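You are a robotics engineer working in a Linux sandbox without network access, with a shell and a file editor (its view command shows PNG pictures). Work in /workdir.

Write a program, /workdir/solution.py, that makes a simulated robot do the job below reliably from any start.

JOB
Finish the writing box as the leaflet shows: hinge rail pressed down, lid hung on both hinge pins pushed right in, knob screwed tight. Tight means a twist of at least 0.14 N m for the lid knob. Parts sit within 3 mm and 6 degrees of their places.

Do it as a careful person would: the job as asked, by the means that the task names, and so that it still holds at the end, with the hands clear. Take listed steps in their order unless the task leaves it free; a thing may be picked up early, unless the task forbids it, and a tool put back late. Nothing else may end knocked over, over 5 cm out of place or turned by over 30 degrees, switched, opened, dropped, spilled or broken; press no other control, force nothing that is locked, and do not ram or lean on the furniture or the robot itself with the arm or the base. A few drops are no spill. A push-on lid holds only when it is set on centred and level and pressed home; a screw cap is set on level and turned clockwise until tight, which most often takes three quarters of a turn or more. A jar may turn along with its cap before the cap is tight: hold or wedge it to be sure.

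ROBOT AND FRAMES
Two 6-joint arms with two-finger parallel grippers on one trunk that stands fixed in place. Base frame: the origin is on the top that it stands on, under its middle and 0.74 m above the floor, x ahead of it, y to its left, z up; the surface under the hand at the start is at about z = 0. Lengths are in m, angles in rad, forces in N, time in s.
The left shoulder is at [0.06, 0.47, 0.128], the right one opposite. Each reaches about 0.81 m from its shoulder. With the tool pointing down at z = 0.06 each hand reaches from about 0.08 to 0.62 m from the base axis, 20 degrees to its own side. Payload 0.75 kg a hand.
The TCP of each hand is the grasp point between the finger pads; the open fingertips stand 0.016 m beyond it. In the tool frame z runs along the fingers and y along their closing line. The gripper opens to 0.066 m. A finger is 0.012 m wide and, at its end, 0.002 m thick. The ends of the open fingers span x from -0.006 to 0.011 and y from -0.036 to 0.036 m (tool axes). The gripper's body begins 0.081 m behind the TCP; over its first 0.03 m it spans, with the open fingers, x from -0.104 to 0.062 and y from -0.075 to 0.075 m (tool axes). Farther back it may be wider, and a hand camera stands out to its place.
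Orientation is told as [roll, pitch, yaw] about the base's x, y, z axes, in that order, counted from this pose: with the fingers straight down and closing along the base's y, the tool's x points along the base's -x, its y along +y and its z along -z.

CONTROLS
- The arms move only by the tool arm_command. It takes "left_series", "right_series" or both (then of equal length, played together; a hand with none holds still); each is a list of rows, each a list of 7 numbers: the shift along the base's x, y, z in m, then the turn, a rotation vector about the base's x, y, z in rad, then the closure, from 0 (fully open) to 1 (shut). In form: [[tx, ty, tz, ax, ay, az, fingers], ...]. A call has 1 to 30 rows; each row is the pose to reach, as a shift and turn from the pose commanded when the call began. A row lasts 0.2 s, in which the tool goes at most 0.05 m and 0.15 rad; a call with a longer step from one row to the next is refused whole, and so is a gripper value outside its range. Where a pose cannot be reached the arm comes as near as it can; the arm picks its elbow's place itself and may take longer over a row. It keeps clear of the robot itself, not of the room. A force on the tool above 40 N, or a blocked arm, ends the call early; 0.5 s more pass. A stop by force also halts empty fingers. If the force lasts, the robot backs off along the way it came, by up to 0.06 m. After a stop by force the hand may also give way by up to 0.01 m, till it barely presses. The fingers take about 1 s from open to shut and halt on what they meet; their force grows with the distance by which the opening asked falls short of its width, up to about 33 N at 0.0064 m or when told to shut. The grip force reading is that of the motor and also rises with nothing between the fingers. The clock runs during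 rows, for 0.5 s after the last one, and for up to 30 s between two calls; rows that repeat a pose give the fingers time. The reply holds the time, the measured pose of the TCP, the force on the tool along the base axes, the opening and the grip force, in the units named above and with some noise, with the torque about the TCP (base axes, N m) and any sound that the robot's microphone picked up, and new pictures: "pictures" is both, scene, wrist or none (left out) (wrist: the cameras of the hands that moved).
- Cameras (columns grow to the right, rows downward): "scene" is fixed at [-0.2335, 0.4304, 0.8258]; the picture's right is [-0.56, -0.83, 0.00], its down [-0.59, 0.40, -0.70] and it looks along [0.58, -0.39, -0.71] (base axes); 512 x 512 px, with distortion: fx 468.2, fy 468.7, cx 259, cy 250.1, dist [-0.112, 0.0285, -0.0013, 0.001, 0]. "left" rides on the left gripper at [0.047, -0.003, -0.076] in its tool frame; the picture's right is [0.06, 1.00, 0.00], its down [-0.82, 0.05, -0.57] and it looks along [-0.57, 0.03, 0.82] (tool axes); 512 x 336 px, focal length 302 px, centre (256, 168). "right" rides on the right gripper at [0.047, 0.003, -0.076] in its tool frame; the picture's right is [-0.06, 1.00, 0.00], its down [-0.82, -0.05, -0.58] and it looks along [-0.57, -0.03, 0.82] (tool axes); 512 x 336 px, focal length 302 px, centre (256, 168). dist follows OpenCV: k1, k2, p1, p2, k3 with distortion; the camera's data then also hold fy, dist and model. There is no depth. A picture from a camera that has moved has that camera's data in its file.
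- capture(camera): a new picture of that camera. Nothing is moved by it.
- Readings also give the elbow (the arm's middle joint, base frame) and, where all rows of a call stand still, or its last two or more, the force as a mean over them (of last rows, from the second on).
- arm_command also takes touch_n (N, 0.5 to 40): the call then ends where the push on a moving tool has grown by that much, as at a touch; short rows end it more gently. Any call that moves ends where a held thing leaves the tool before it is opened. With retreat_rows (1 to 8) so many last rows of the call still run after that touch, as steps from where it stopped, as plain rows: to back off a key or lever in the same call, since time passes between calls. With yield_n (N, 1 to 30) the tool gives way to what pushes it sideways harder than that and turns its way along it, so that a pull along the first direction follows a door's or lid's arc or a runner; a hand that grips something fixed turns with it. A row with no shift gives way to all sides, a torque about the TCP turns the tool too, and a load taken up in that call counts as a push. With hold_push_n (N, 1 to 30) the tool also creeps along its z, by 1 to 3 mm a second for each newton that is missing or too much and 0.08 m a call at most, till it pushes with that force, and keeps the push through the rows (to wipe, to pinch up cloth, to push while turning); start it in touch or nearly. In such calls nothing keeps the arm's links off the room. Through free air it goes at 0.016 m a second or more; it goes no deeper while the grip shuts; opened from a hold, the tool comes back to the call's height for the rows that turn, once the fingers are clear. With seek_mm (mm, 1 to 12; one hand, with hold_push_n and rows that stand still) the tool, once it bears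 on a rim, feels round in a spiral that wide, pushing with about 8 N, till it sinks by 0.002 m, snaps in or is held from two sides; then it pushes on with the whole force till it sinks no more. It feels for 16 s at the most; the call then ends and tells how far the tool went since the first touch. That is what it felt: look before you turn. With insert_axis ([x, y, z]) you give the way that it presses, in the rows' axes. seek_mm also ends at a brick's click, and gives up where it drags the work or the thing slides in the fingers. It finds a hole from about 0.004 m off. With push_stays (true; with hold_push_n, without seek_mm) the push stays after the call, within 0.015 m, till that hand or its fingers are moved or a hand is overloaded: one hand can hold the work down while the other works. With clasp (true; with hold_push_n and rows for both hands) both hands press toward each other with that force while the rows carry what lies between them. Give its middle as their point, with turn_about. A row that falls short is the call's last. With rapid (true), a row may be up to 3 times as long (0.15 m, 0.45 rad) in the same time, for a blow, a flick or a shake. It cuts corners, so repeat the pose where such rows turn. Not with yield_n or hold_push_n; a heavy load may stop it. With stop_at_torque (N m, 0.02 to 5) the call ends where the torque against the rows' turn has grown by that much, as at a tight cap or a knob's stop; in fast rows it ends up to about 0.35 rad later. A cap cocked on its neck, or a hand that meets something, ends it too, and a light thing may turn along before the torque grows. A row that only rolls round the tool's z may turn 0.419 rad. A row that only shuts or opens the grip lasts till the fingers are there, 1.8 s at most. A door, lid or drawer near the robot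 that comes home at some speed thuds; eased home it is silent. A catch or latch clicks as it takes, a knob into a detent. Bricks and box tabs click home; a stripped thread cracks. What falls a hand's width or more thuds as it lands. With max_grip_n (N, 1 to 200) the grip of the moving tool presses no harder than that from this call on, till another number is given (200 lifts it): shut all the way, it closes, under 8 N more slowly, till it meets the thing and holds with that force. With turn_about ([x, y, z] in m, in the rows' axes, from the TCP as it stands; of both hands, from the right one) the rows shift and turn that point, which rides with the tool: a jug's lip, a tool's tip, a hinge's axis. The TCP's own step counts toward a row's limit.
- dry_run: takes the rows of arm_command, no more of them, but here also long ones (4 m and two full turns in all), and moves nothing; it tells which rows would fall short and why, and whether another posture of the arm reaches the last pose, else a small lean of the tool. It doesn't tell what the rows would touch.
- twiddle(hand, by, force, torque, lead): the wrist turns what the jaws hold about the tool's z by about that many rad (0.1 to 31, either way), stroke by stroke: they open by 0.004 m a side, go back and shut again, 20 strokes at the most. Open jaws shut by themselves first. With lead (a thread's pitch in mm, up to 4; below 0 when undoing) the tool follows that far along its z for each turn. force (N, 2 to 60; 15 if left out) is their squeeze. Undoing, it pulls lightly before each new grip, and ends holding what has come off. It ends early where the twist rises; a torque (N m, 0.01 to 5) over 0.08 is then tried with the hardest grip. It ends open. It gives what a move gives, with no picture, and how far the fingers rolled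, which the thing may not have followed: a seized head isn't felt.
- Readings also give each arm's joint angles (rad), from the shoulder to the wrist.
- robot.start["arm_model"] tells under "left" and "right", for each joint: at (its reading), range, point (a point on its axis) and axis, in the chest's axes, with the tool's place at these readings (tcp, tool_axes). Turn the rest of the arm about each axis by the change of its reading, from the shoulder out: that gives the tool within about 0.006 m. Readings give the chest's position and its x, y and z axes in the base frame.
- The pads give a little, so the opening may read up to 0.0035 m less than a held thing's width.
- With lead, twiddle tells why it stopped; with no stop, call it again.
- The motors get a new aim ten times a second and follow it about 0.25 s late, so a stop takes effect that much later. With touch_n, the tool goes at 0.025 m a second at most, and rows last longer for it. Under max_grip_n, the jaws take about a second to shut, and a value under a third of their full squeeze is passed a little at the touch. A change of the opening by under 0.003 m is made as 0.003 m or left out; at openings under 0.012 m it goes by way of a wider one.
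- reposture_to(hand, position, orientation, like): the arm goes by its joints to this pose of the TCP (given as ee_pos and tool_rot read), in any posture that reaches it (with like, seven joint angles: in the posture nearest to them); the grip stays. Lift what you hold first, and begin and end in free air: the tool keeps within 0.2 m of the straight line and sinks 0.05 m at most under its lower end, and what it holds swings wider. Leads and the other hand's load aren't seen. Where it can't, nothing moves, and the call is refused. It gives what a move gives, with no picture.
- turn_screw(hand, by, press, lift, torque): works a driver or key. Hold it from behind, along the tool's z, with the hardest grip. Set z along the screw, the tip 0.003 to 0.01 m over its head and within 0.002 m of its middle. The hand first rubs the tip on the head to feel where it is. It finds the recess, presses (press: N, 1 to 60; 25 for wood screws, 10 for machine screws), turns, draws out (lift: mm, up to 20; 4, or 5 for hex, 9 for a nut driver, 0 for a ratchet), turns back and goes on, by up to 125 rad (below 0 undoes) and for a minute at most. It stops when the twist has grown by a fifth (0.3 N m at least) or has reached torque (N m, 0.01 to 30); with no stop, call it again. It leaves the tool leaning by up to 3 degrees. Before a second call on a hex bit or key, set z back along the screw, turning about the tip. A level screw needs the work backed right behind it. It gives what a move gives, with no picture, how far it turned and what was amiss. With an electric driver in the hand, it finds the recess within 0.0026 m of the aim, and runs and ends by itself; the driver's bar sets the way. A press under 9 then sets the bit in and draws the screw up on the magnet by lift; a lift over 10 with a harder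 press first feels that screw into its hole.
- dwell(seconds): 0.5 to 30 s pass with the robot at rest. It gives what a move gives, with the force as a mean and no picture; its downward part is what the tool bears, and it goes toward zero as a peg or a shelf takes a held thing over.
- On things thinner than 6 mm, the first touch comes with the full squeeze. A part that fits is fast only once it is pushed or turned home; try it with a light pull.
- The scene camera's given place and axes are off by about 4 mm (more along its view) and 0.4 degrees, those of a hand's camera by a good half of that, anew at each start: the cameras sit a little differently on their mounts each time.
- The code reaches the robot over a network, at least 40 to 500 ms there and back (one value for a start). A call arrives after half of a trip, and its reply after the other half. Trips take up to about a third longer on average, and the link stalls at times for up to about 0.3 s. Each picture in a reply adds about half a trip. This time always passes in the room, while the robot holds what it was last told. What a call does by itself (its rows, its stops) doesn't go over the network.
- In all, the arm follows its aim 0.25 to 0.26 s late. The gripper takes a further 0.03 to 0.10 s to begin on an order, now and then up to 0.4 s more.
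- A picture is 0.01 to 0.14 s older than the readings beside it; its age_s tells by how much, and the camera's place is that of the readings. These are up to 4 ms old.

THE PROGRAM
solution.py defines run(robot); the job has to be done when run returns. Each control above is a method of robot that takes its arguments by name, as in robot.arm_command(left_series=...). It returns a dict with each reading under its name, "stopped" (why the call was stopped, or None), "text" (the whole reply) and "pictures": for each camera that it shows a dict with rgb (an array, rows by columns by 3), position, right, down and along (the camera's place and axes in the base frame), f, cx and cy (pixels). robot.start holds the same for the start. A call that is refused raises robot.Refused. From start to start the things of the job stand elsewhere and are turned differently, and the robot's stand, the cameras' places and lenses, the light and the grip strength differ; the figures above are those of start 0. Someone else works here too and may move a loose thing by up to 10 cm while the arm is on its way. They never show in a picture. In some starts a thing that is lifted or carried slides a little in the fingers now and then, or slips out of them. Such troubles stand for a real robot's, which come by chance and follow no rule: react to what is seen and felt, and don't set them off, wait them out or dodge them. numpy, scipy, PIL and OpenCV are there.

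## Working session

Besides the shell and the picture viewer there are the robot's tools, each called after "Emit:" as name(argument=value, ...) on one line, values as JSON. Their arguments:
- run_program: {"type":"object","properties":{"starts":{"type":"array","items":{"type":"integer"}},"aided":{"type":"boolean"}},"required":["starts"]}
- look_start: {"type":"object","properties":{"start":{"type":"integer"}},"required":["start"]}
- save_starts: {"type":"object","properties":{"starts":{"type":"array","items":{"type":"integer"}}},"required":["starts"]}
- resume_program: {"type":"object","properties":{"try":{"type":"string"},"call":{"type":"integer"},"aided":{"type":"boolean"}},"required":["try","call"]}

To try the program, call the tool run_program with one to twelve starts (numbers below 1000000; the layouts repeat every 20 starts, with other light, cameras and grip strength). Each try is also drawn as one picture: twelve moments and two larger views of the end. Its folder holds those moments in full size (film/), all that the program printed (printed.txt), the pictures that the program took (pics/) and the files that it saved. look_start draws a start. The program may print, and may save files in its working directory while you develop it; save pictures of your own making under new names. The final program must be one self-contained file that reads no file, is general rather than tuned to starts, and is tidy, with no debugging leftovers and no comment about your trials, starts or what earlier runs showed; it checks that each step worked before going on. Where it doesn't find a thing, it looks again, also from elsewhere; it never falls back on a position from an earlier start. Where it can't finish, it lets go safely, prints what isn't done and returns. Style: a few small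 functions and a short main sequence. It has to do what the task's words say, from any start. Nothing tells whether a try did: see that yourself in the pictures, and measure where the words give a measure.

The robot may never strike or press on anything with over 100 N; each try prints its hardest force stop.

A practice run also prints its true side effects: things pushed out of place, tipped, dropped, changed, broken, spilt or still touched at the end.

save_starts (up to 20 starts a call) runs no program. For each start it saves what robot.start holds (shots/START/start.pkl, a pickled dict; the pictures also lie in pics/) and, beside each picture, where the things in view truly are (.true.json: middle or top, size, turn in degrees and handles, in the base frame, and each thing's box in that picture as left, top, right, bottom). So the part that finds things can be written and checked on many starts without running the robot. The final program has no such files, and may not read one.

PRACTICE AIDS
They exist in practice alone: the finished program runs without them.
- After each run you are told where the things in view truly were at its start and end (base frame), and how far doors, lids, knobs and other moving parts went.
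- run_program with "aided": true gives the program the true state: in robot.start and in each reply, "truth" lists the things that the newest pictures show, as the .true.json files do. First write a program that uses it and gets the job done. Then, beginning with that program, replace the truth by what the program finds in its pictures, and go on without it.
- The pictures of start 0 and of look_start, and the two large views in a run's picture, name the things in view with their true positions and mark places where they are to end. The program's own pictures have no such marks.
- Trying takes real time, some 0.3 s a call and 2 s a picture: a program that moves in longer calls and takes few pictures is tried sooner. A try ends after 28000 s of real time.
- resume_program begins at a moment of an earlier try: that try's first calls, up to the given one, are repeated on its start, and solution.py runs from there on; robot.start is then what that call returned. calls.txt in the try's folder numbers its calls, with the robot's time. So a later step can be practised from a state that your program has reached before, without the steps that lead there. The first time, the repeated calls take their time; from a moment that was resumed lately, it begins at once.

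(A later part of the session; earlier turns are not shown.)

View /workdir/runs/013_start1/L012.jpg

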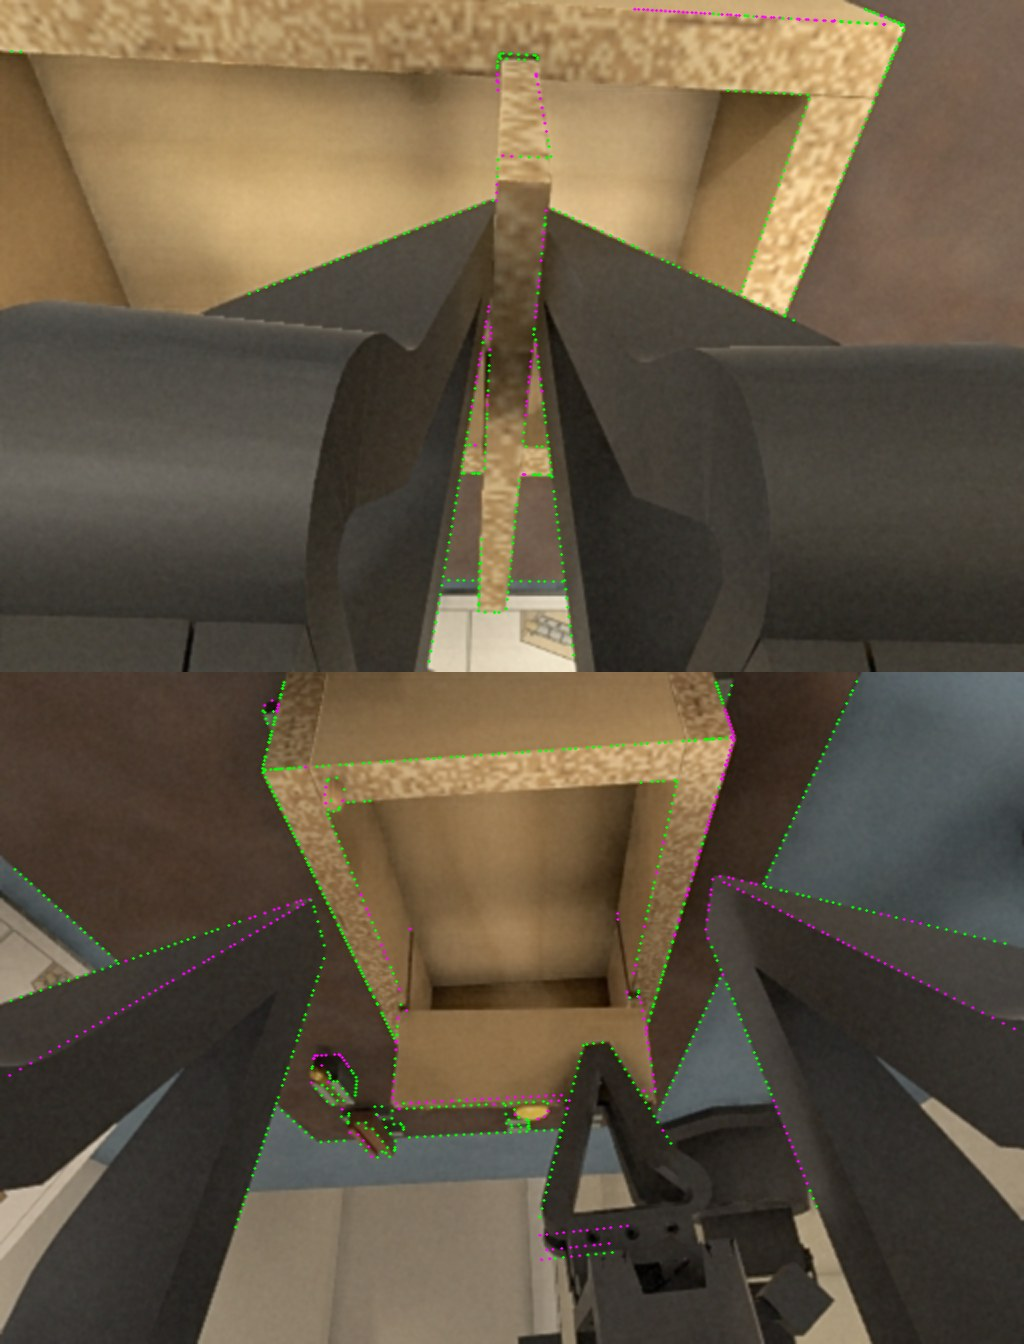

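```bash
cd /workdir; ls; ls src dev runs; wc -l src/*.py dev/*.py; cat src/00_head.py src/10_solid.py src/20_model.py
```

```text
__pycache__
dev
pics
runs
shots
solution.py
src
start0
dev:
P.json
base0.py
bundle.py
common.py
debug.py
e1.py
e2.py
e3.py
kin.py
lib.py
mk.sh
mont.py
pmodel.py
t2.py
t3.py
t4.py
t5.py
t6.py
t_backlash.py
zoom.py

runs:
002_start18
003_start0
004_start9
005_start1
005_start11
005_start18
005_start5
006_start1
007_start1
008_start1
009_start1
010_start1
011_start1
012_start1
013_start1

src:
00_head.py
10_solid.py
20_model.py
30_vision.py
40_arm.py
50_cell.py
   65 src/00_head.py
  103 src/10_solid.py
   91 src/20_model.py
  203 src/30_vision.py
  145 src/40_arm.py
   97 src/50_cell.py
   28 dev/base0.py
   93 dev/bundle.py
   37 dev/common.py
   68 dev/debug.py
   36 dev/e1.py
   13 dev/e2.py
   18 dev/e3.py
   15 dev/kin.py
   41 dev/lib.py
   12 dev/mont.py
   59 dev/pmodel.py
   19 dev/t2.py
    9 dev/t3.py
    9 dev/t4.py
    6 dev/t5.py
    9 dev/t6.py
   22 dev/t_backlash.py
   14 dev/zoom.py
 1212 total
"""Assembles the writing box: partition, hinge rail, lid, hinge pins, knob and pen rest.

Everything is located by fitting the edges of 3-D models to the pictures. Lengths are in
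millimetres; "the board's frame" has its origin on the table under the middle of the parts board.
"""
import cv2
import numpy as np
from scipy.spatial import ConvexHull
from scipy.spatial.transform import Rotation

DEG = np.pi / 180


# ---------------------------------------------------------------- poses

def pose(xyz=(0, 0, 0), turn=(0, 0, 0)):
    """4 x 4 pose from a shift and a rotation vector."""
    matrix = np.eye(4)
    matrix[:3, :3] = Rotation.from_rotvec(turn).as_matrix()
    matrix[:3, 3] = xyz
    return matrix


def shift(x=0.0, y=0.0, z=0.0):
    return pose((x, y, z))


def spin(axis, degrees):
    return pose(turn=np.eye(3)["xyz".index(axis)] * degrees * DEG)


def inv(matrix):
    return np.linalg.inv(matrix)


def six(matrix):
    """Shift and rotation vector of a pose."""
    return np.r_[matrix[:3, 3], Rotation.from_matrix(matrix[:3, :3]).as_rotvec()]


def between(start, end):
    """Shift and turn from one pose to another, along the axes that both are given in."""
    return np.r_[end[:3, 3] - start[:3, 3], Rotation.from_matrix(end[:3, :3] @ start[:3, :3].T).as_rotvec()]


def moved(start, step):
    """The inverse of between()."""
    end = pose(turn=step[3:]) @ start
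    end[:3, 3] = start[:3, 3] + step[:3]
    return end


def apply(matrix, points):
    return np.asarray(points, float) @ matrix[:3, :3].T + matrix[:3, 3]


def unit(vectors):
    return vectors / (np.linalg.norm(vectors, axis=-1, keepdims=True) + 1e-12)


def spread(mm, degrees):
    """Covariance of a pose from standard deviations (one number, or one for each axis)."""
    return np.diag(np.r_[np.broadcast_to(mm, 3), np.broadcast_to(degrees, 3) * DEG] ** 2)


# ---------------------------------------------------------------- shapes

COLOURS = {"table": (105, 135, 155), "board": (98, 70, 62), "wood": (235, 185, 115), "pine": (250, 220, 160),
           "grey": (150, 150, 132), "steel": (185, 182, 178), "brass": (215, 165, 60), "yellow": (245, 205, 70),
           "red": (160, 82, 50), "hole": (50, 36, 28), "finger": (42, 39, 37), "unknown": (1, 1, 1)}
MATERIALS = list(COLOURS)
PALETTE = np.array(list(COLOURS.values()), float)
UNKNOWN = MATERIALS.index("unknown")


class Solid:
    """The convex hull of some points, with its faces and its edges."""

    def __init__(self, points, material):
        self.points = points = np.array(points, float)
        self.material = MATERIALS.index(material)
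        hull = ConvexHull(points)
        self.planes = hull.equations[np.unique(hull.equations.round(4) + 0.0, axis=0, return_index=True)[1]]
        self.centre = (points.min(0) + points.max(0)) / 2
        self.radius = np.linalg.norm(points - self.centre, axis=1).max()
        normals = hull.equations[:, :3]
        self.edges = [(*points[np.delete(hull.simplices[face], corner)], normals[face], normals[other])
                      for face, others in enumerate(hull.neighbors) for corner, other in enumerate(others)
                      if face < other and normals[face] @ normals[other] < 0.9995 and material != "unknown"]


def block(material, xs, ys, zs):
    return Solid([(x, y, z) for x in xs for y in ys for z in zs], material)


def lathe(material, axis, centre, profile, sides=24):
    """A turned solid; the profile lists (place along the axis, radius)."""
    angles = np.arange(sides) * 2 * np.pi / sides
    rings = [(r * np.cos(a), r * np.sin(a), along) for along, r in profile for a in angles]
    return Solid(np.roll(rings, "zxy".index(axis), axis=1) + centre, material)


def rod(material, axis, centre, ends, radius, sides=24):
    return lathe(material, axis, centre, [(end, radius) for end in ends], sides)


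class Shape:
    """Some solids, with points strewn along their edges."""

    def __init__(self, solids, spacing=1.0):
        self.solids = solids
        self.centres = np.array([solid.centre for solid in solids])
        self.radii = np.array([solid.radius for solid in solids])
        rows = []
        for index, solid in enumerate(solids):
            for a, b, first, second in solid.edges:
                length = np.linalg.norm(b - a)
                count = int(np.ceil(length / spacing))
                line = len(rows) if length > 3 else -1 - index
                rows += [np.r_[a + (b - a) * (k + 0.5) / count, (b - a) / count, first, second, line, index]
                         for k in range(count)]
        rows = np.array(rows).reshape(-1, 14)
        self.points, self.steps, self.first, self.second = np.split(rows[:, :12], 4, axis=1)
        self.line, self.solid = rows[:, 12:].T.astype(int)
        self.sharp = (self.first * self.second).sum(1) < 0.6

    def outline(self, eye):
        """Indices of the edge points that face an eye or lie on the silhouette that it sees."""
        sight = eye - self.points
        first, second = (sight * self.first).sum(1) > 0, (sight * self.second).sum(1) > 0
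        return np.flatnonzero((first != second) | (first & second & self.sharp))

    def cast(self, eye, rays):
        """Distance, material and normal where each unit ray first meets the shape."""
        distance, material, normal = np.full(len(rays), np.inf), np.zeros(len(rays), int), np.zeros((len(rays), 3))
        offsets = self.centres - eye
        along = offsets @ rays.T
        near = (offsets ** 2).sum(1)[:, None] - along ** 2 < self.radii[:, None] ** 2
        for solid, chosen in zip(self.solids, near):
            chosen = np.flatnonzero(chosen)
            if len(chosen):
                slope = rays[chosen] @ solid.planes[:, :3].T + 1e-12
                reach = -(solid.planes[:, :3] @ eye + solid.planes[:, 3]) / slope
                entries = np.where(slope < 0, reach, -np.inf)
                face, entry = entries.argmax(1), entries.max(1)
                hit = (entry > 0) & (entry < np.where(slope > 0, reach, np.inf).min(1)) & (entry < distance[chosen])
                distance[chosen[hit]], material[chosen[hit]] = entry[hit], solid.material
                normal[chosen[hit]] = solid.planes[face[hit], :3]
        return distance, material, normal


class Frame:
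    """A pose within a parent frame, its uncertainty along its own axes, and the shape that it carries."""

    def __init__(self, name, parent, placed, shape=None, cov=None):
        self.name, self.parent, self.pose, self.shape, self.cov = name, parent, placed, shape, cov

    def chain(self):
        return [self] + (self.parent.chain() if self.parent else [])

    def world(self):
        return self.parent.world() @ self.pose if self.parent else self.pose

    def attach(self, parent):
        """Changes the parent without moving."""
        self.parent, self.pose = parent, inv(parent.world()) @ self.world()




# ---------------------------------------------------------------- the things, each in its own frame

SIDES = (-1, 1)
BOARD_TOP, BOX_TOP, PLATE, HINGE_HEIGHT = 15.0, 65.0, 9.0, 14.5


def bench_shape():
    """Table, board, the box's stops and the holders of the loose parts."""
    table = block("table", (-600, 600), (-900, 900), (-20, 0))
    table.edges = []
    holders = [((x - 9, x + 9), (173, 215), 31) for x in (30.2, 90.2)]
    for k in SIDES:
        holders += [((-63, -27), (95.5 * k, 107.8 * k), 20.8), ((70.3, 110.2), (302.6 + 17.6 * k, 302.6 + 27.5 * k), 22.8),
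                    ((58.2, 106), (39 * k - 250, 51 * k - 250), 27), ((-75, -15), (39 * k - 250, 51 * k - 250), 35)]
        holders += [((x + 3 * k, x + 9 * k), (173, 215), 34.8) for x in (30.2, 90.2)]
        for j in SIDES:
            holders += [((60.5 * j - 45, 72.8 * j - 45), (52 * k, 82 * k), 20.8),
                        ((21 * j - 65, 39 * j - 65), (290.2 + 3.6 * k, 290.2 + 16 * k), 32.8)]
    return Shape([table, block("board", (-160, 160), (-360, 360), (0, BOARD_TOP))]
                 + [block("grey", xs, ys, (BOARD_TOP, top)) for xs, ys, top in holders], 1.5)


def box_shape():
    """The box, in the board's frame."""
    walls = (BOARD_TOP, BOX_TOP)
    solids = [block("wood", (-105, 15), (-95, 95), (BOARD_TOP, 22))]
    for k in SIDES:
        solids += [block("wood", (-105, 15), (83 * k, 95 * k), walls), block("wood", (52 * k - 45, 60 * k - 45), (-95, 95), walls),
                   block("wood", (48 * k - 45, 60 * k - 45), (-95, 26.7), walls),
                   block("wood", (48 * k - 45, 60 * k - 45), (33.3, 95), walls),
                   block("hole", (48.3 * k - 45, 52 * k - 45), (26.7, 33.3), (24, 64.7)),
                   lathe("wood", "z", (-2.2, 89 * k, 0), [(BOX_TOP, 2.3), (72, 2.3), (73, 1.8)])]
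    return Shape(solids, 1.5)


def hinge_solids(side, spans):
    """Knuckles on both halves of the hinge line, with their leaves on the given side of it."""
    axis, solids = (0, 0, HINGE_HEIGHT), []
    for k in SIDES:
        solids.append(block("steel", (5.5 * side, 16 * side), (45.2 * k, 95 * k), (PLATE, PLATE + 1.1)))
        for a, b in spans:
            solids += [rod("steel", "y", axis, (a * k, b * k), 4.5), rod("hole", "y", axis, ((a - 0.05) * k, (b + 0.05) * k), 2.5)]
    return solids


def rail_shape():
    solids = [block("pine", (0.6, 36.5), (-95, 95), (0, PLATE))] + hinge_solids(1, [(45.3, 60.8), (79.3, 94.7)])
    for k in SIDES:
        solids += [rod("hole", "z", (19.6, 89 * k, 0), (1, PLATE + 0.05), 2.6),
                   lathe("wood", "z", (23.4, 26 * k, 0), [(PLATE, 2.3), (15, 2.3), (16, 1.8)])]
    return Shape(solids)


def lid_shape():
    apron = [(-91, PLATE), (-84, PLATE), (-84, 0), (-94.9, -17.3), (-87.3, -17.3)]
    return Shape([block("pine", (-84, -0.6), (-95, 95), (0, PLATE)), Solid([(x, 95 * k, z) for x, z in apron for k in SIDES], "pine"),
                  rod("steel", "z", (-49.4, 0, 0), (PLATE, 19.5), 2)] + hinge_solids(-1, [(62, 78)]))


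def partition_shape():
    return Shape([block("wood", (-51.5, 51.5), (-3, 3), (0, 42))])


def pin_shape():
    return Shape([lathe("brass", "y", (0, 0, 0), [(-50.4, 0.75), (-44, 2), (0, 2)]),
                  lathe("brass", "y", (0, 0, 0), [(0, 5), (10.3, 5), (13.5, 2.1)])])


def knob_shape():
    return Shape([lathe("yellow", "z", (0, 0, 0), profile) for profile in (
        [(0, 8.3), (2.9, 8.3), (4.9, 6)], [(2.9, 6), (12.3, 6)], [(11.3, 8.9), (13.6, 13), (20.8, 13), (23, 11), (24, 7.2)])])


def rest_shape():
    return Shape([block("red", (-10, 10), (-40, 40), (0, 10))] + [block("red", (5 * k, 10 * k), (-40, 40), (0, 15)) for k in SIDES])


def finger_shape(side):
    """One finger of a shut gripper, and the room that its slide takes."""
    finger = [(x, y, 15.3) for x in (8.15, -1.9) for y in (0, 1.5)] + [(x, y, -62) for x in (23.7, -29.6) for y in (7.7, 35.4)]
    slide = [(x, y, z) for x, z in ((19, -41), (27, -46), (31, -55), (31, -80), (0, -80), (0, -41)) for y in (6, 36)]
    return Shape([Solid(np.array(finger) * (1, side, 1), "finger"), Solid(np.array(slide) * (1, side, 1), "unknown")])


def hand_shape():
    """The room that the gripper's body, its bracket and the wrist take."""
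    return Shape([block("unknown", *spans) for spans in (
        ((-34, 34), (-78, 78), (-112, -81)), ((-120, 0), (-28, 28), (-145, -92)), ((-35, 35), (-35, 35), (-240, -110)),
        ((30, 64), (-14, 14), (-92, -62)))])
```

```bash
cd /workdir; cat src/30_vision.py src/40_arm.py
```

```text
# ---------------------------------------------------------------- fitting shapes to pictures

def features(rgb):
    """Two hues and a brightness, little changed by shade."""
    logs = np.log(np.maximum(rgb, 0) + 14.0)
    return logs @ np.array([[2.0, 0, 0.2], [-2.0, 2.0, 0.3], [0, -2.0, 0.1]], np.float32)


class View:
    """A picture and the frame of the camera that took it (x right, y down, z along)."""

    def __init__(self, frame, picture):
        self.frame = frame
        self.rgb = cv2.GaussianBlur(picture["rgb"].astype(np.float32), (0, 0), 0.6)
        self.focal = np.array([picture["f"], picture.get("fy", picture["f"])])
        self.centre = np.array([picture["cx"], picture["cy"]]) - 0.5
        self.dist = np.array(picture.get("dist", np.zeros(5)), float)
        self.size = np.array(self.rgb.shape[1::-1])

    def distort(self, xy):
        if not self.dist.any():
            return xy
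        k1, k2, p1, p2, k3 = self.dist
        x, y = xy[..., 0], xy[..., 1]
        r2 = x * x + y * y
        bulge = 1 + np.minimum(r2, 1) * (k1 + np.minimum(r2, 1) * (k2 + np.minimum(r2, 1) * k3))
        return np.stack([x * bulge + 2 * p1 * x * y + p2 * (r2 + 2 * x * x),
                         y * bulge + 2 * p2 * x * y + p1 * (r2 + 2 * y * y)], -1)

    def pixels(self, points, placed=np.eye(4)):
        local = apply(inv(self.frame.world()) @ placed, points)
        return self.distort(local[..., :2] / np.maximum(local[..., 2:], 1.0)) * self.focal + self.centre

    def rays(self, pixels):
        wanted = xy = (np.asarray(pixels, float) - self.centre) / self.focal
        for _ in range(4):
            xy = xy + wanted - self.distort(xy)
        return unit(np.c_[xy, np.ones(len(xy))]) @ self.frame.world()[:3, :3].T

    def eye(self):
        return self.frame.world()[:3, 3]

    def on_level(self, pixels, z):
        """Where the rays through some pixels meet a horizontal plane."""
        rays = self.rays(pixels)
        return self.eye() + rays * (z - self.eye()[2]) / np.minimum(rays[:, 2:], -1e-3)

    def inside(self, pixels, margin=4):
        return ((pixels > margin) & (pixels < self.size - 1 - margin)).all(-1)

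    def sample(self, pixels):
        pixels = pixels.astype(np.float32)
        return cv2.remap(self.rgb, pixels[..., 0], pixels[..., 1], cv2.INTER_CUBIC, borderMode=cv2.BORDER_REPLICATE)


def cast(bodies, eye, rays):
    """Distance, material and normal where each ray first meets one of the bodies."""
    distance, material, normal = np.full(len(rays), np.inf), np.full(len(rays), UNKNOWN), np.zeros((len(rays), 3))
    for body in bodies:
        placed = body.world()
        far, kind, facing = body.shape.cast(apply(inv(placed), eye), rays @ placed[:3, :3])
        hit = far < distance
        distance[hit], material[hit], normal[hit] = far[hit], kind[hit], facing[hit] @ placed[:3, :3].T
    return distance, material, normal


class Edges:
    """The edge points of some bodies that should show in a view, and the contrast expected across them."""

    def __init__(self, view, bodies, wanted, gap=3.0):
        self.view = view
        columns = zip(*(self.strew(body, bodies.index(body), gap) for body in wanted))
        self.owner, self.index, self.line, self.points, self.pixels, self.normal = map(np.concatenate, columns)
        offsets = np.array([0, -2.2, -0.8, 0.8, 2.2])[:, None, None]
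        rays = view.rays((self.pixels + offsets * self.normal).reshape(-1, 2))
        distance, material, facing = (a.reshape(5, len(self.pixels), *a.shape[1:]) for a in cast(bodies, view.eye(), rays))
        colour = features(PALETTE[material] * (0.7 + 0.3 * facing[..., 2:]))
        self.contrast = colour[3] - colour[2]
        depth = np.linalg.norm(self.points - view.eye(), axis=1)
        keep = ((distance[0] > depth - 0.4) & (distance.min(0) > 0.85 * depth) & (material[1:] != UNKNOWN).all(0)
                & (material[1] == material[2]) & (material[3] == material[4])
                & (np.linalg.norm(self.contrast, axis=1) > 0.1))
        for name in ("owner", "index", "line", "points", "pixels", "normal", "contrast"):
            setattr(self, name, getattr(self, name)[keep])
        _, group, counts = np.unique(self.owner * 1000003 + self.line, return_inverse=True, return_counts=True)
        self.weight = 1 / (2 + counts[group] * gap / 15)

    def strew(self, body, owner, gap):
        """Edge points of one body, about gap pixels apart."""
        view, shape, placed = self.view, body.shape, body.world()
        index = shape.outline(apply(inv(placed), view.eye()))
        pixels = view.pixels(shape.points[index], placed)
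        index, pixels = index[view.inside(pixels)], pixels[view.inside(pixels)]
        along = view.pixels(shape.points[index] + shape.steps[index], placed) - pixels
        passed = np.cumsum(np.minimum(np.linalg.norm(along, axis=1) / gap, 1)).astype(int)
        keep = np.diff(passed, prepend=0) > 0
        index, normal = index[keep], unit(along[keep])[:, ::-1] * (-1, 1)
        return np.full(len(index), owner), index, shape.line[index], apply(placed, shape.points[index]), pixels[keep], normal

    def measure(self, reach, count=5):
        """The likeliest places of each edge along its normal, up to reach pixels off, and their strengths."""
        stride = 0.5 if reach < 8 else 1.0
        steps = np.arange(-reach - 2, reach + 2.1, stride)
        line = self.pixels[:, None] + steps[:, None] * self.normal[:, None]
        tangent = (self.normal[:, ::-1] * (1, -1))[:, None]
        rgb = np.mean([self.view.sample(line + side * tangent) for side in (-1.5, 0, 1.5)], axis=0)
        slope = np.linalg.norm(np.gradient(rgb, stride, axis=1), axis=2)
        change = np.gradient(features(rgb), stride, axis=1)
        agrees = np.clip((unit(change) * unit(self.contrast)[:, None]).sum(2) * 1.6, 0, 1)
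        relative = slope / (0.05 * rgb.mean(2) + 4)
        before, peak, after = slope[:, :-2], slope[:, 1:-1], slope[:, 2:]
        strength = (agrees * relative ** 2 / (relative ** 2 + 1))[:, 1:-1] * (peak > before) * (peak >= after)
        strength *= self.view.inside(line[:, 1:-1], 1.5)
        place = steps[1:-1] + stride * 0.5 * (after - before) / np.maximum(2 * peak - before - after, 1e-6)
        best = np.argsort(-strength * np.exp(-0.5 * (steps[1:-1] / (reach + 2)) ** 2), axis=1)[:, :count]
        self.strength = np.take_along_axis(strength, best, 1)
        self.place = np.where(self.strength > 0, np.take_along_axis(place, best, 1), 1e3)

    def jacobian(self, bodies, free):
        """How far each edge point moves along its normal as the free frames move."""
        camera = self.view.frame.world()
        local = apply(inv(camera), self.points)
        scaled = self.normal * self.view.focal / local[:, 2:]
        pull = np.c_[scaled, -(scaled * local[:, :2]).sum(1) / local[:, 2]] @ camera[:3, :3].T
        blocks = []
        for frame in free:
            placed = frame.world()
            sign = np.array([frame in body.chain() for body in bodies], int) - (frame in self.view.frame.chain())
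            twist = np.cross(self.points - placed[:3, 3], pull)
            blocks.append(np.c_[pull @ placed[:3, :3], twist @ placed[:3, :3]] * sign[self.owner, None])
        return np.hstack(blocks)


def match(place, strength, moves, sigma):
    """How well each candidate place agrees with the edge points after they have moved."""
    return strength * np.exp(-0.5 * ((place - moves[..., None]) / sigma) ** 2)


def anneal(jacobian, place, strength, weight, mean, cov, rng):
    """Searches a wide prior for the step that puts most edge points on edges."""
    chosen = rng.permutation(len(place))[:350]
    jacobian, place, strength = (a[chosen].astype(np.float32) for a in (jacobian, place, strength))
    weight = np.sqrt(weight[chosen]) * np.sqrt(len(weight) / len(chosen))
    root, information = np.linalg.cholesky(cov), inv(cov)
    wide = np.sqrt(np.median(((jacobian @ root) ** 2).sum(1)))
    steps = mean[None]
    for scale in (1.2, 0.6, 0.35, 0.2, 0.1):
        tries = steps[rng.integers(len(steps), size=600)] + scale * rng.normal(size=(600, len(mean))) @ root.T
        steps = np.vstack([steps, tries])
        fits = match(place, strength, (steps @ jacobian.T).astype(np.float32), max(1.5, 0.35 * scale * wide)).max(2) @ weight
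        steps = steps[np.argsort(0.5 * (((steps - mean) @ information) * (steps - mean)).sum(1) - fits)[:15]]
    return steps[0]


def settle(jacobian, place, strength, weight, mean, cov, step, sigmas):
    """Refines a step by robust least squares; returns it with its covariance."""
    information = inv(cov)
    for sigma in sigmas:
        odds = match(place, strength, jacobian @ step, sigma)
        total = odds.sum(1) + 1e-9
        trust = weight * total / (total + 0.15) * np.minimum(total, 1) ** 0.5 / (0.5 * sigma) ** 2
        normal = jacobian.T @ (jacobian * trust[:, None]) + information
        step = np.linalg.solve(normal, jacobian.T @ (trust * (odds * place).sum(1) / total) + information @ mean)
    return step, inv(normal)


def fit(views, bodies, free, wanted=None, rounds=3, seed=0):
    """Moves the free frames until the wanted bodies' edges lie on the pictures' edges.

    Returns, for each view and wanted body, how many of its edge points were found and looked for.
    """
    wanted = wanted or bodies
    rng = np.random.default_rng(seed)
    priors = [frame.pose for frame in free]
    cov = np.zeros((6 * len(free), 6 * len(free)))
    for k, frame in enumerate(free):
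        cov[6 * k:6 * k + 6, 6 * k:6 * k + 6] = frame.cov
    doubt, tally = cov, {}
    for stage in range(rounds):
        seen = [edges for edges in (Edges(view, bodies, wanted) for view in views) if len(edges.pixels)]
        if not seen:
            return {}
        jacobian = np.vstack([edges.jacobian(bodies, free) for edges in seen])
        wide = np.sqrt(np.percentile(((jacobian @ doubt) * jacobian).sum(1), 90))
        for edges in seen:
            edges.measure(int(np.clip(3 * wide, 3 if stage == rounds - 1 else 7, 60)))
        found = [np.concatenate([getattr(edges, name) for edges in seen]) for name in ("place", "strength", "weight")]
        mean = np.concatenate([six(inv(frame.pose) @ prior) for frame, prior in zip(free, priors)])
        step = anneal(jacobian, *found, mean, cov, rng) if stage == 0 and wide > 2.5 else np.zeros(len(mean))
        sigmas = np.geomspace(*((4, 1.5), (2.5, 0.9), (1.2, 0.7))[min(stage, 1) + (stage == rounds - 1)], 8)
        step, posterior = settle(jacobian, *found, mean, cov, step, sigmas)
        doubt = posterior + 0.02 * cov
        for frame, part in zip(free, step.reshape(-1, 6)):
            frame.pose = frame.pose @ pose(part[:3], part[3:])
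    for k, frame in enumerate(free):
        frame.cov = posterior[6 * k:6 * k + 6, 6 * k:6 * k + 6]
    agreement = np.minimum(2 * match(*found[:2], jacobian @ step, 1.2).max(1), 1)
    for edges, good in zip(seen, np.split(agreement, np.cumsum([len(edges.pixels) for edges in seen]))):
        for owner in np.unique(edges.owner):
            tally[edges.view, bodies[owner]] = np.array([good[edges.owner == owner].sum(), (edges.owner == owner).sum()])
    return tally




# ---------------------------------------------------------------- the arms

DOWN = np.diag([-1.0, 1, -1, 1])
JOINTS = [0, 1, 3, 4, 5, 6]
WIDE = 66.0
STIFFNESS = np.array([110, 330, 330, 50, 130, 30]) * 1000.0  # N mm for each rad


class Trouble(Exception):
    """A step did not go as it should."""


def camera_pose(picture):
    placed = shift(*np.array(picture["position"]) * 1000)
    placed[:3, :3] = Rotation.from_matrix(np.array([picture[axis] for axis in ("right", "down", "along")]).T).as_matrix()
    return placed


def line(start, end, pace):
    """Poses from start to end, pace millimetres (or as many times 3 mrad) apart."""
    step = between(start, end)
    count = int(np.ceil(max(np.linalg.norm(step[:3]), np.linalg.norm(step[3:]) / 0.003, 1e-6) / pace))
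    return [moved(start, step * k / count) for k in range(1, count + 1)]


class Arm:
    """One arm with its hand, its camera, and what has been learnt about its joints."""

    def __init__(self, cell, side):
        self.cell, self.side = cell, side
        start = cell.robot.start
        model, chest = start["arm_model"][side], np.array(start["chest position"])
        self.zero, self.limits = np.array(model["at"])[JOINTS], np.array(model["range"])[JOINTS]
        self.pivots, self.axes = (np.array(model["point"])[JOINTS] + chest) * 1000, unit(np.array(model["axis"])[JOINTS])
        self.tool = shift(*(model["tcp"] + chest) * 1000)
        self.tool[:3, :3] = Rotation.from_matrix(np.array(model["tool_axes"]).T).as_matrix()
        self.bias = np.zeros(6)  # true joint angles less the read ones
        self.drag = np.array([(0, play) for play in (4, 11, 6, 3, 3, 2.5)]) / 1000  # each joint's sag and play
        self.drag_cov = np.tile(np.diag([0.006, 0.003]) ** 2, (6, 1, 1))
        self.hand = Frame(side + " hand", None, np.eye(4), hand_shape(), spread(10, 3.5))
        self.fingers = [Frame("finger", self.hand, np.eye(4), finger_shape(k)) for k in SIDES]
        self.joints, self.closure = self.zero, 0.0
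        self.read(start)
        self.aim = self.reading
        self.camera = Frame(side, self.hand, inv(self.reading) @ camera_pose(start["pictures"][side]), cov=spread(2, 0.2))

    def forward(self, joints):
        """The tool's pose and its Jacobian."""
        placed, pivots, axes = np.eye(4), [], []
        turns = Rotation.from_rotvec(self.axes * (joints - self.zero)[:, None]).as_matrix()
        for pivot, axis, turn in zip(self.pivots, self.axes, turns):
            pivots.append(apply(placed, pivot))
            axes.append(placed[:3, :3] @ axis)
            placed = placed @ np.block([[turn, (pivot - turn @ pivot)[:, None]], [0, 0, 0, 1]])
        placed = placed @ self.tool
        return placed, np.c_[np.cross(axes, placed[:3, 3] - pivots), axes].T

    def inverse(self, target, joints):
        for _ in range(30):
            placed, jacobian = self.forward(joints)
            step = np.linalg.solve(jacobian, between(placed, target))
            joints = joints + step / max(1, np.abs(step).max() / 0.3)
            if np.abs(step).max() < 1e-4:
                break
        return joints

    def read(self, reply):
        """Takes in a reply's readings; the farther the joints went, the less sure the hand's true pose."""
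        value = {key[len(self.side) + 1:]: np.array(item) for key, item in reply.items() if key.startswith(self.side + "_")}
        self.reading = shift(*value["ee_pos"] * 1000) @ pose(turn=Rotation.from_euler("xyz", value["tool_rot"]).as_rotvec()) @ DOWN
        joints = self.inverse(self.reading, value["joint angles"][JOINTS])
        travel, self.joints = np.linalg.norm(joints - self.joints), joints
        self.hand.pose = self.forward(joints + self.bias)[0]
        self.hand.cov = self.hand.cov + spread(5, 1.5) * min(travel, 1.0) ** 1.5 + spread(0.15, 0.05)
        self.drag_cov += np.diag([0.005 ** 2, 0.001 ** 2]) * min(travel, 1.0) + np.diag([0.0004, 0.0001]) ** 2
        self.opening, self.force = 1000 * float(value["opening"]), value.get("mean force", value["ft_force"])
        for finger, k in zip(self.fingers, SIDES):
            finger.pose = shift(y=k * self.opening / 2)

    def rebias(self):
        """Keeps the hand's fitted pose as an error of the joints."""
        self.bias = self.inverse(self.hand.pose, self.joints + self.bias) - self.joints

    def send(self, aims, **options):
        """Commands some poses (as the readings give them) in turn; returns why the arm stopped, if it did."""
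        for first in range(0, len(aims), 30):
            rows = [np.r_[between(self.aim, aim) / (1000, 1000, 1000, 1, 1, 1), self.closure].tolist() for aim in aims[first:first + 30]]
            reply = self.cell.call("arm_command", **{self.side + "_series": rows}, **options)
            self.aim = self.reading if reply["stopped"] else aims[first:first + 30][-1]
            if reply["stopped"]:
                return reply["stopped"]

    def glide(self, *waypoints, pace=30, free=True):
        """Takes the hand through the waypoints on straight lines, each joint's aim leading it by its friction."""
        path, last = [self.joints], self.hand.pose
        for waypoint in waypoints:
            for placed in line(last, waypoint, pace):
                path.append(self.inverse(placed, path[-1] + self.bias) - self.bias)
            last = waypoint
        sag, play = self.drag.T
        ways = np.clip(np.diff(path, axis=0) / 0.0005, -1, 1)
        aims = [path[0] + ways[0] * play, *(path[1:] + ways * play)] + [path[-1] + ways[-1] * play] * 2 + [path[-1]]
        aims = [self.forward(aim - sag)[0] for aim in aims]
        stopped = self.send(line(self.aim, aims[0], 40) + aims[1:])
        if stopped:
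            raise Trouble(f"the {self.side} arm stopped: {stopped}")
        if free:
            self.learn(ways[-1], self.joints - path[-1])

    def learn(self, ways, errors):
        """Updates each joint's sag and play from how far it came to rest from its goal."""
        for j, (way, error) in enumerate(zip(ways, errors)):
            if abs(way) > 0.9:
                row = np.array([1, -way])
                gain = self.drag_cov[j] @ row / (row @ self.drag_cov[j] @ row + 0.002 ** 2)
                self.drag[j] += gain * error
                self.drag_cov[j] -= np.outer(gain, row @ self.drag_cov[j])
        self.drag[:, 1] = np.clip(self.drag[:, 1], 0.001, 0.04)

    def go(self, *waypoints, within=3.0, pace=30, points=((0, 0, 0), (60, 0, 0), (0, 60, 0))):
        """Glides, then corrects until some points of the hand rest within so many millimetres of their goal."""
        self.glide(*waypoints, pace=pace)
        for attempt in range(12):
            errors = (apply(self.hand.pose, points) - apply(waypoints[-1], points)) * (1, 1, 0.7)
            if np.linalg.norm(errors, axis=1).max() < within * (1 + attempt / 15):
                break
            self.glide(waypoints[-1], pace=pace)

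    def push(self, force, point=(0, 0, 0), rows=4):
        """Leans on what the hand touches, with a force (N, base axes) at one of its points."""
        placed, jacobian = self.forward(self.joints + self.bias)
        bend = jacobian.T @ np.r_[force, np.cross(placed[:3, :3] @ point, force)] / STIFFNESS
        sag, play = self.drag.T
        aim = self.forward(self.joints + bend + np.clip(bend / 0.002, -1, 1) * play - sag)[0]
        return self.send(line(self.aim, aim, 4) + [aim] * rows)

    def relax(self):
        """Stops leaning on anything."""
        self.send(line(self.aim, self.forward(self.joints - self.drag[:, 0])[0], 8))

    def grip(self, opening, **options):
        self.closure = 1 - opening / WIDE
        self.send([self.aim] * 3, **options)
```

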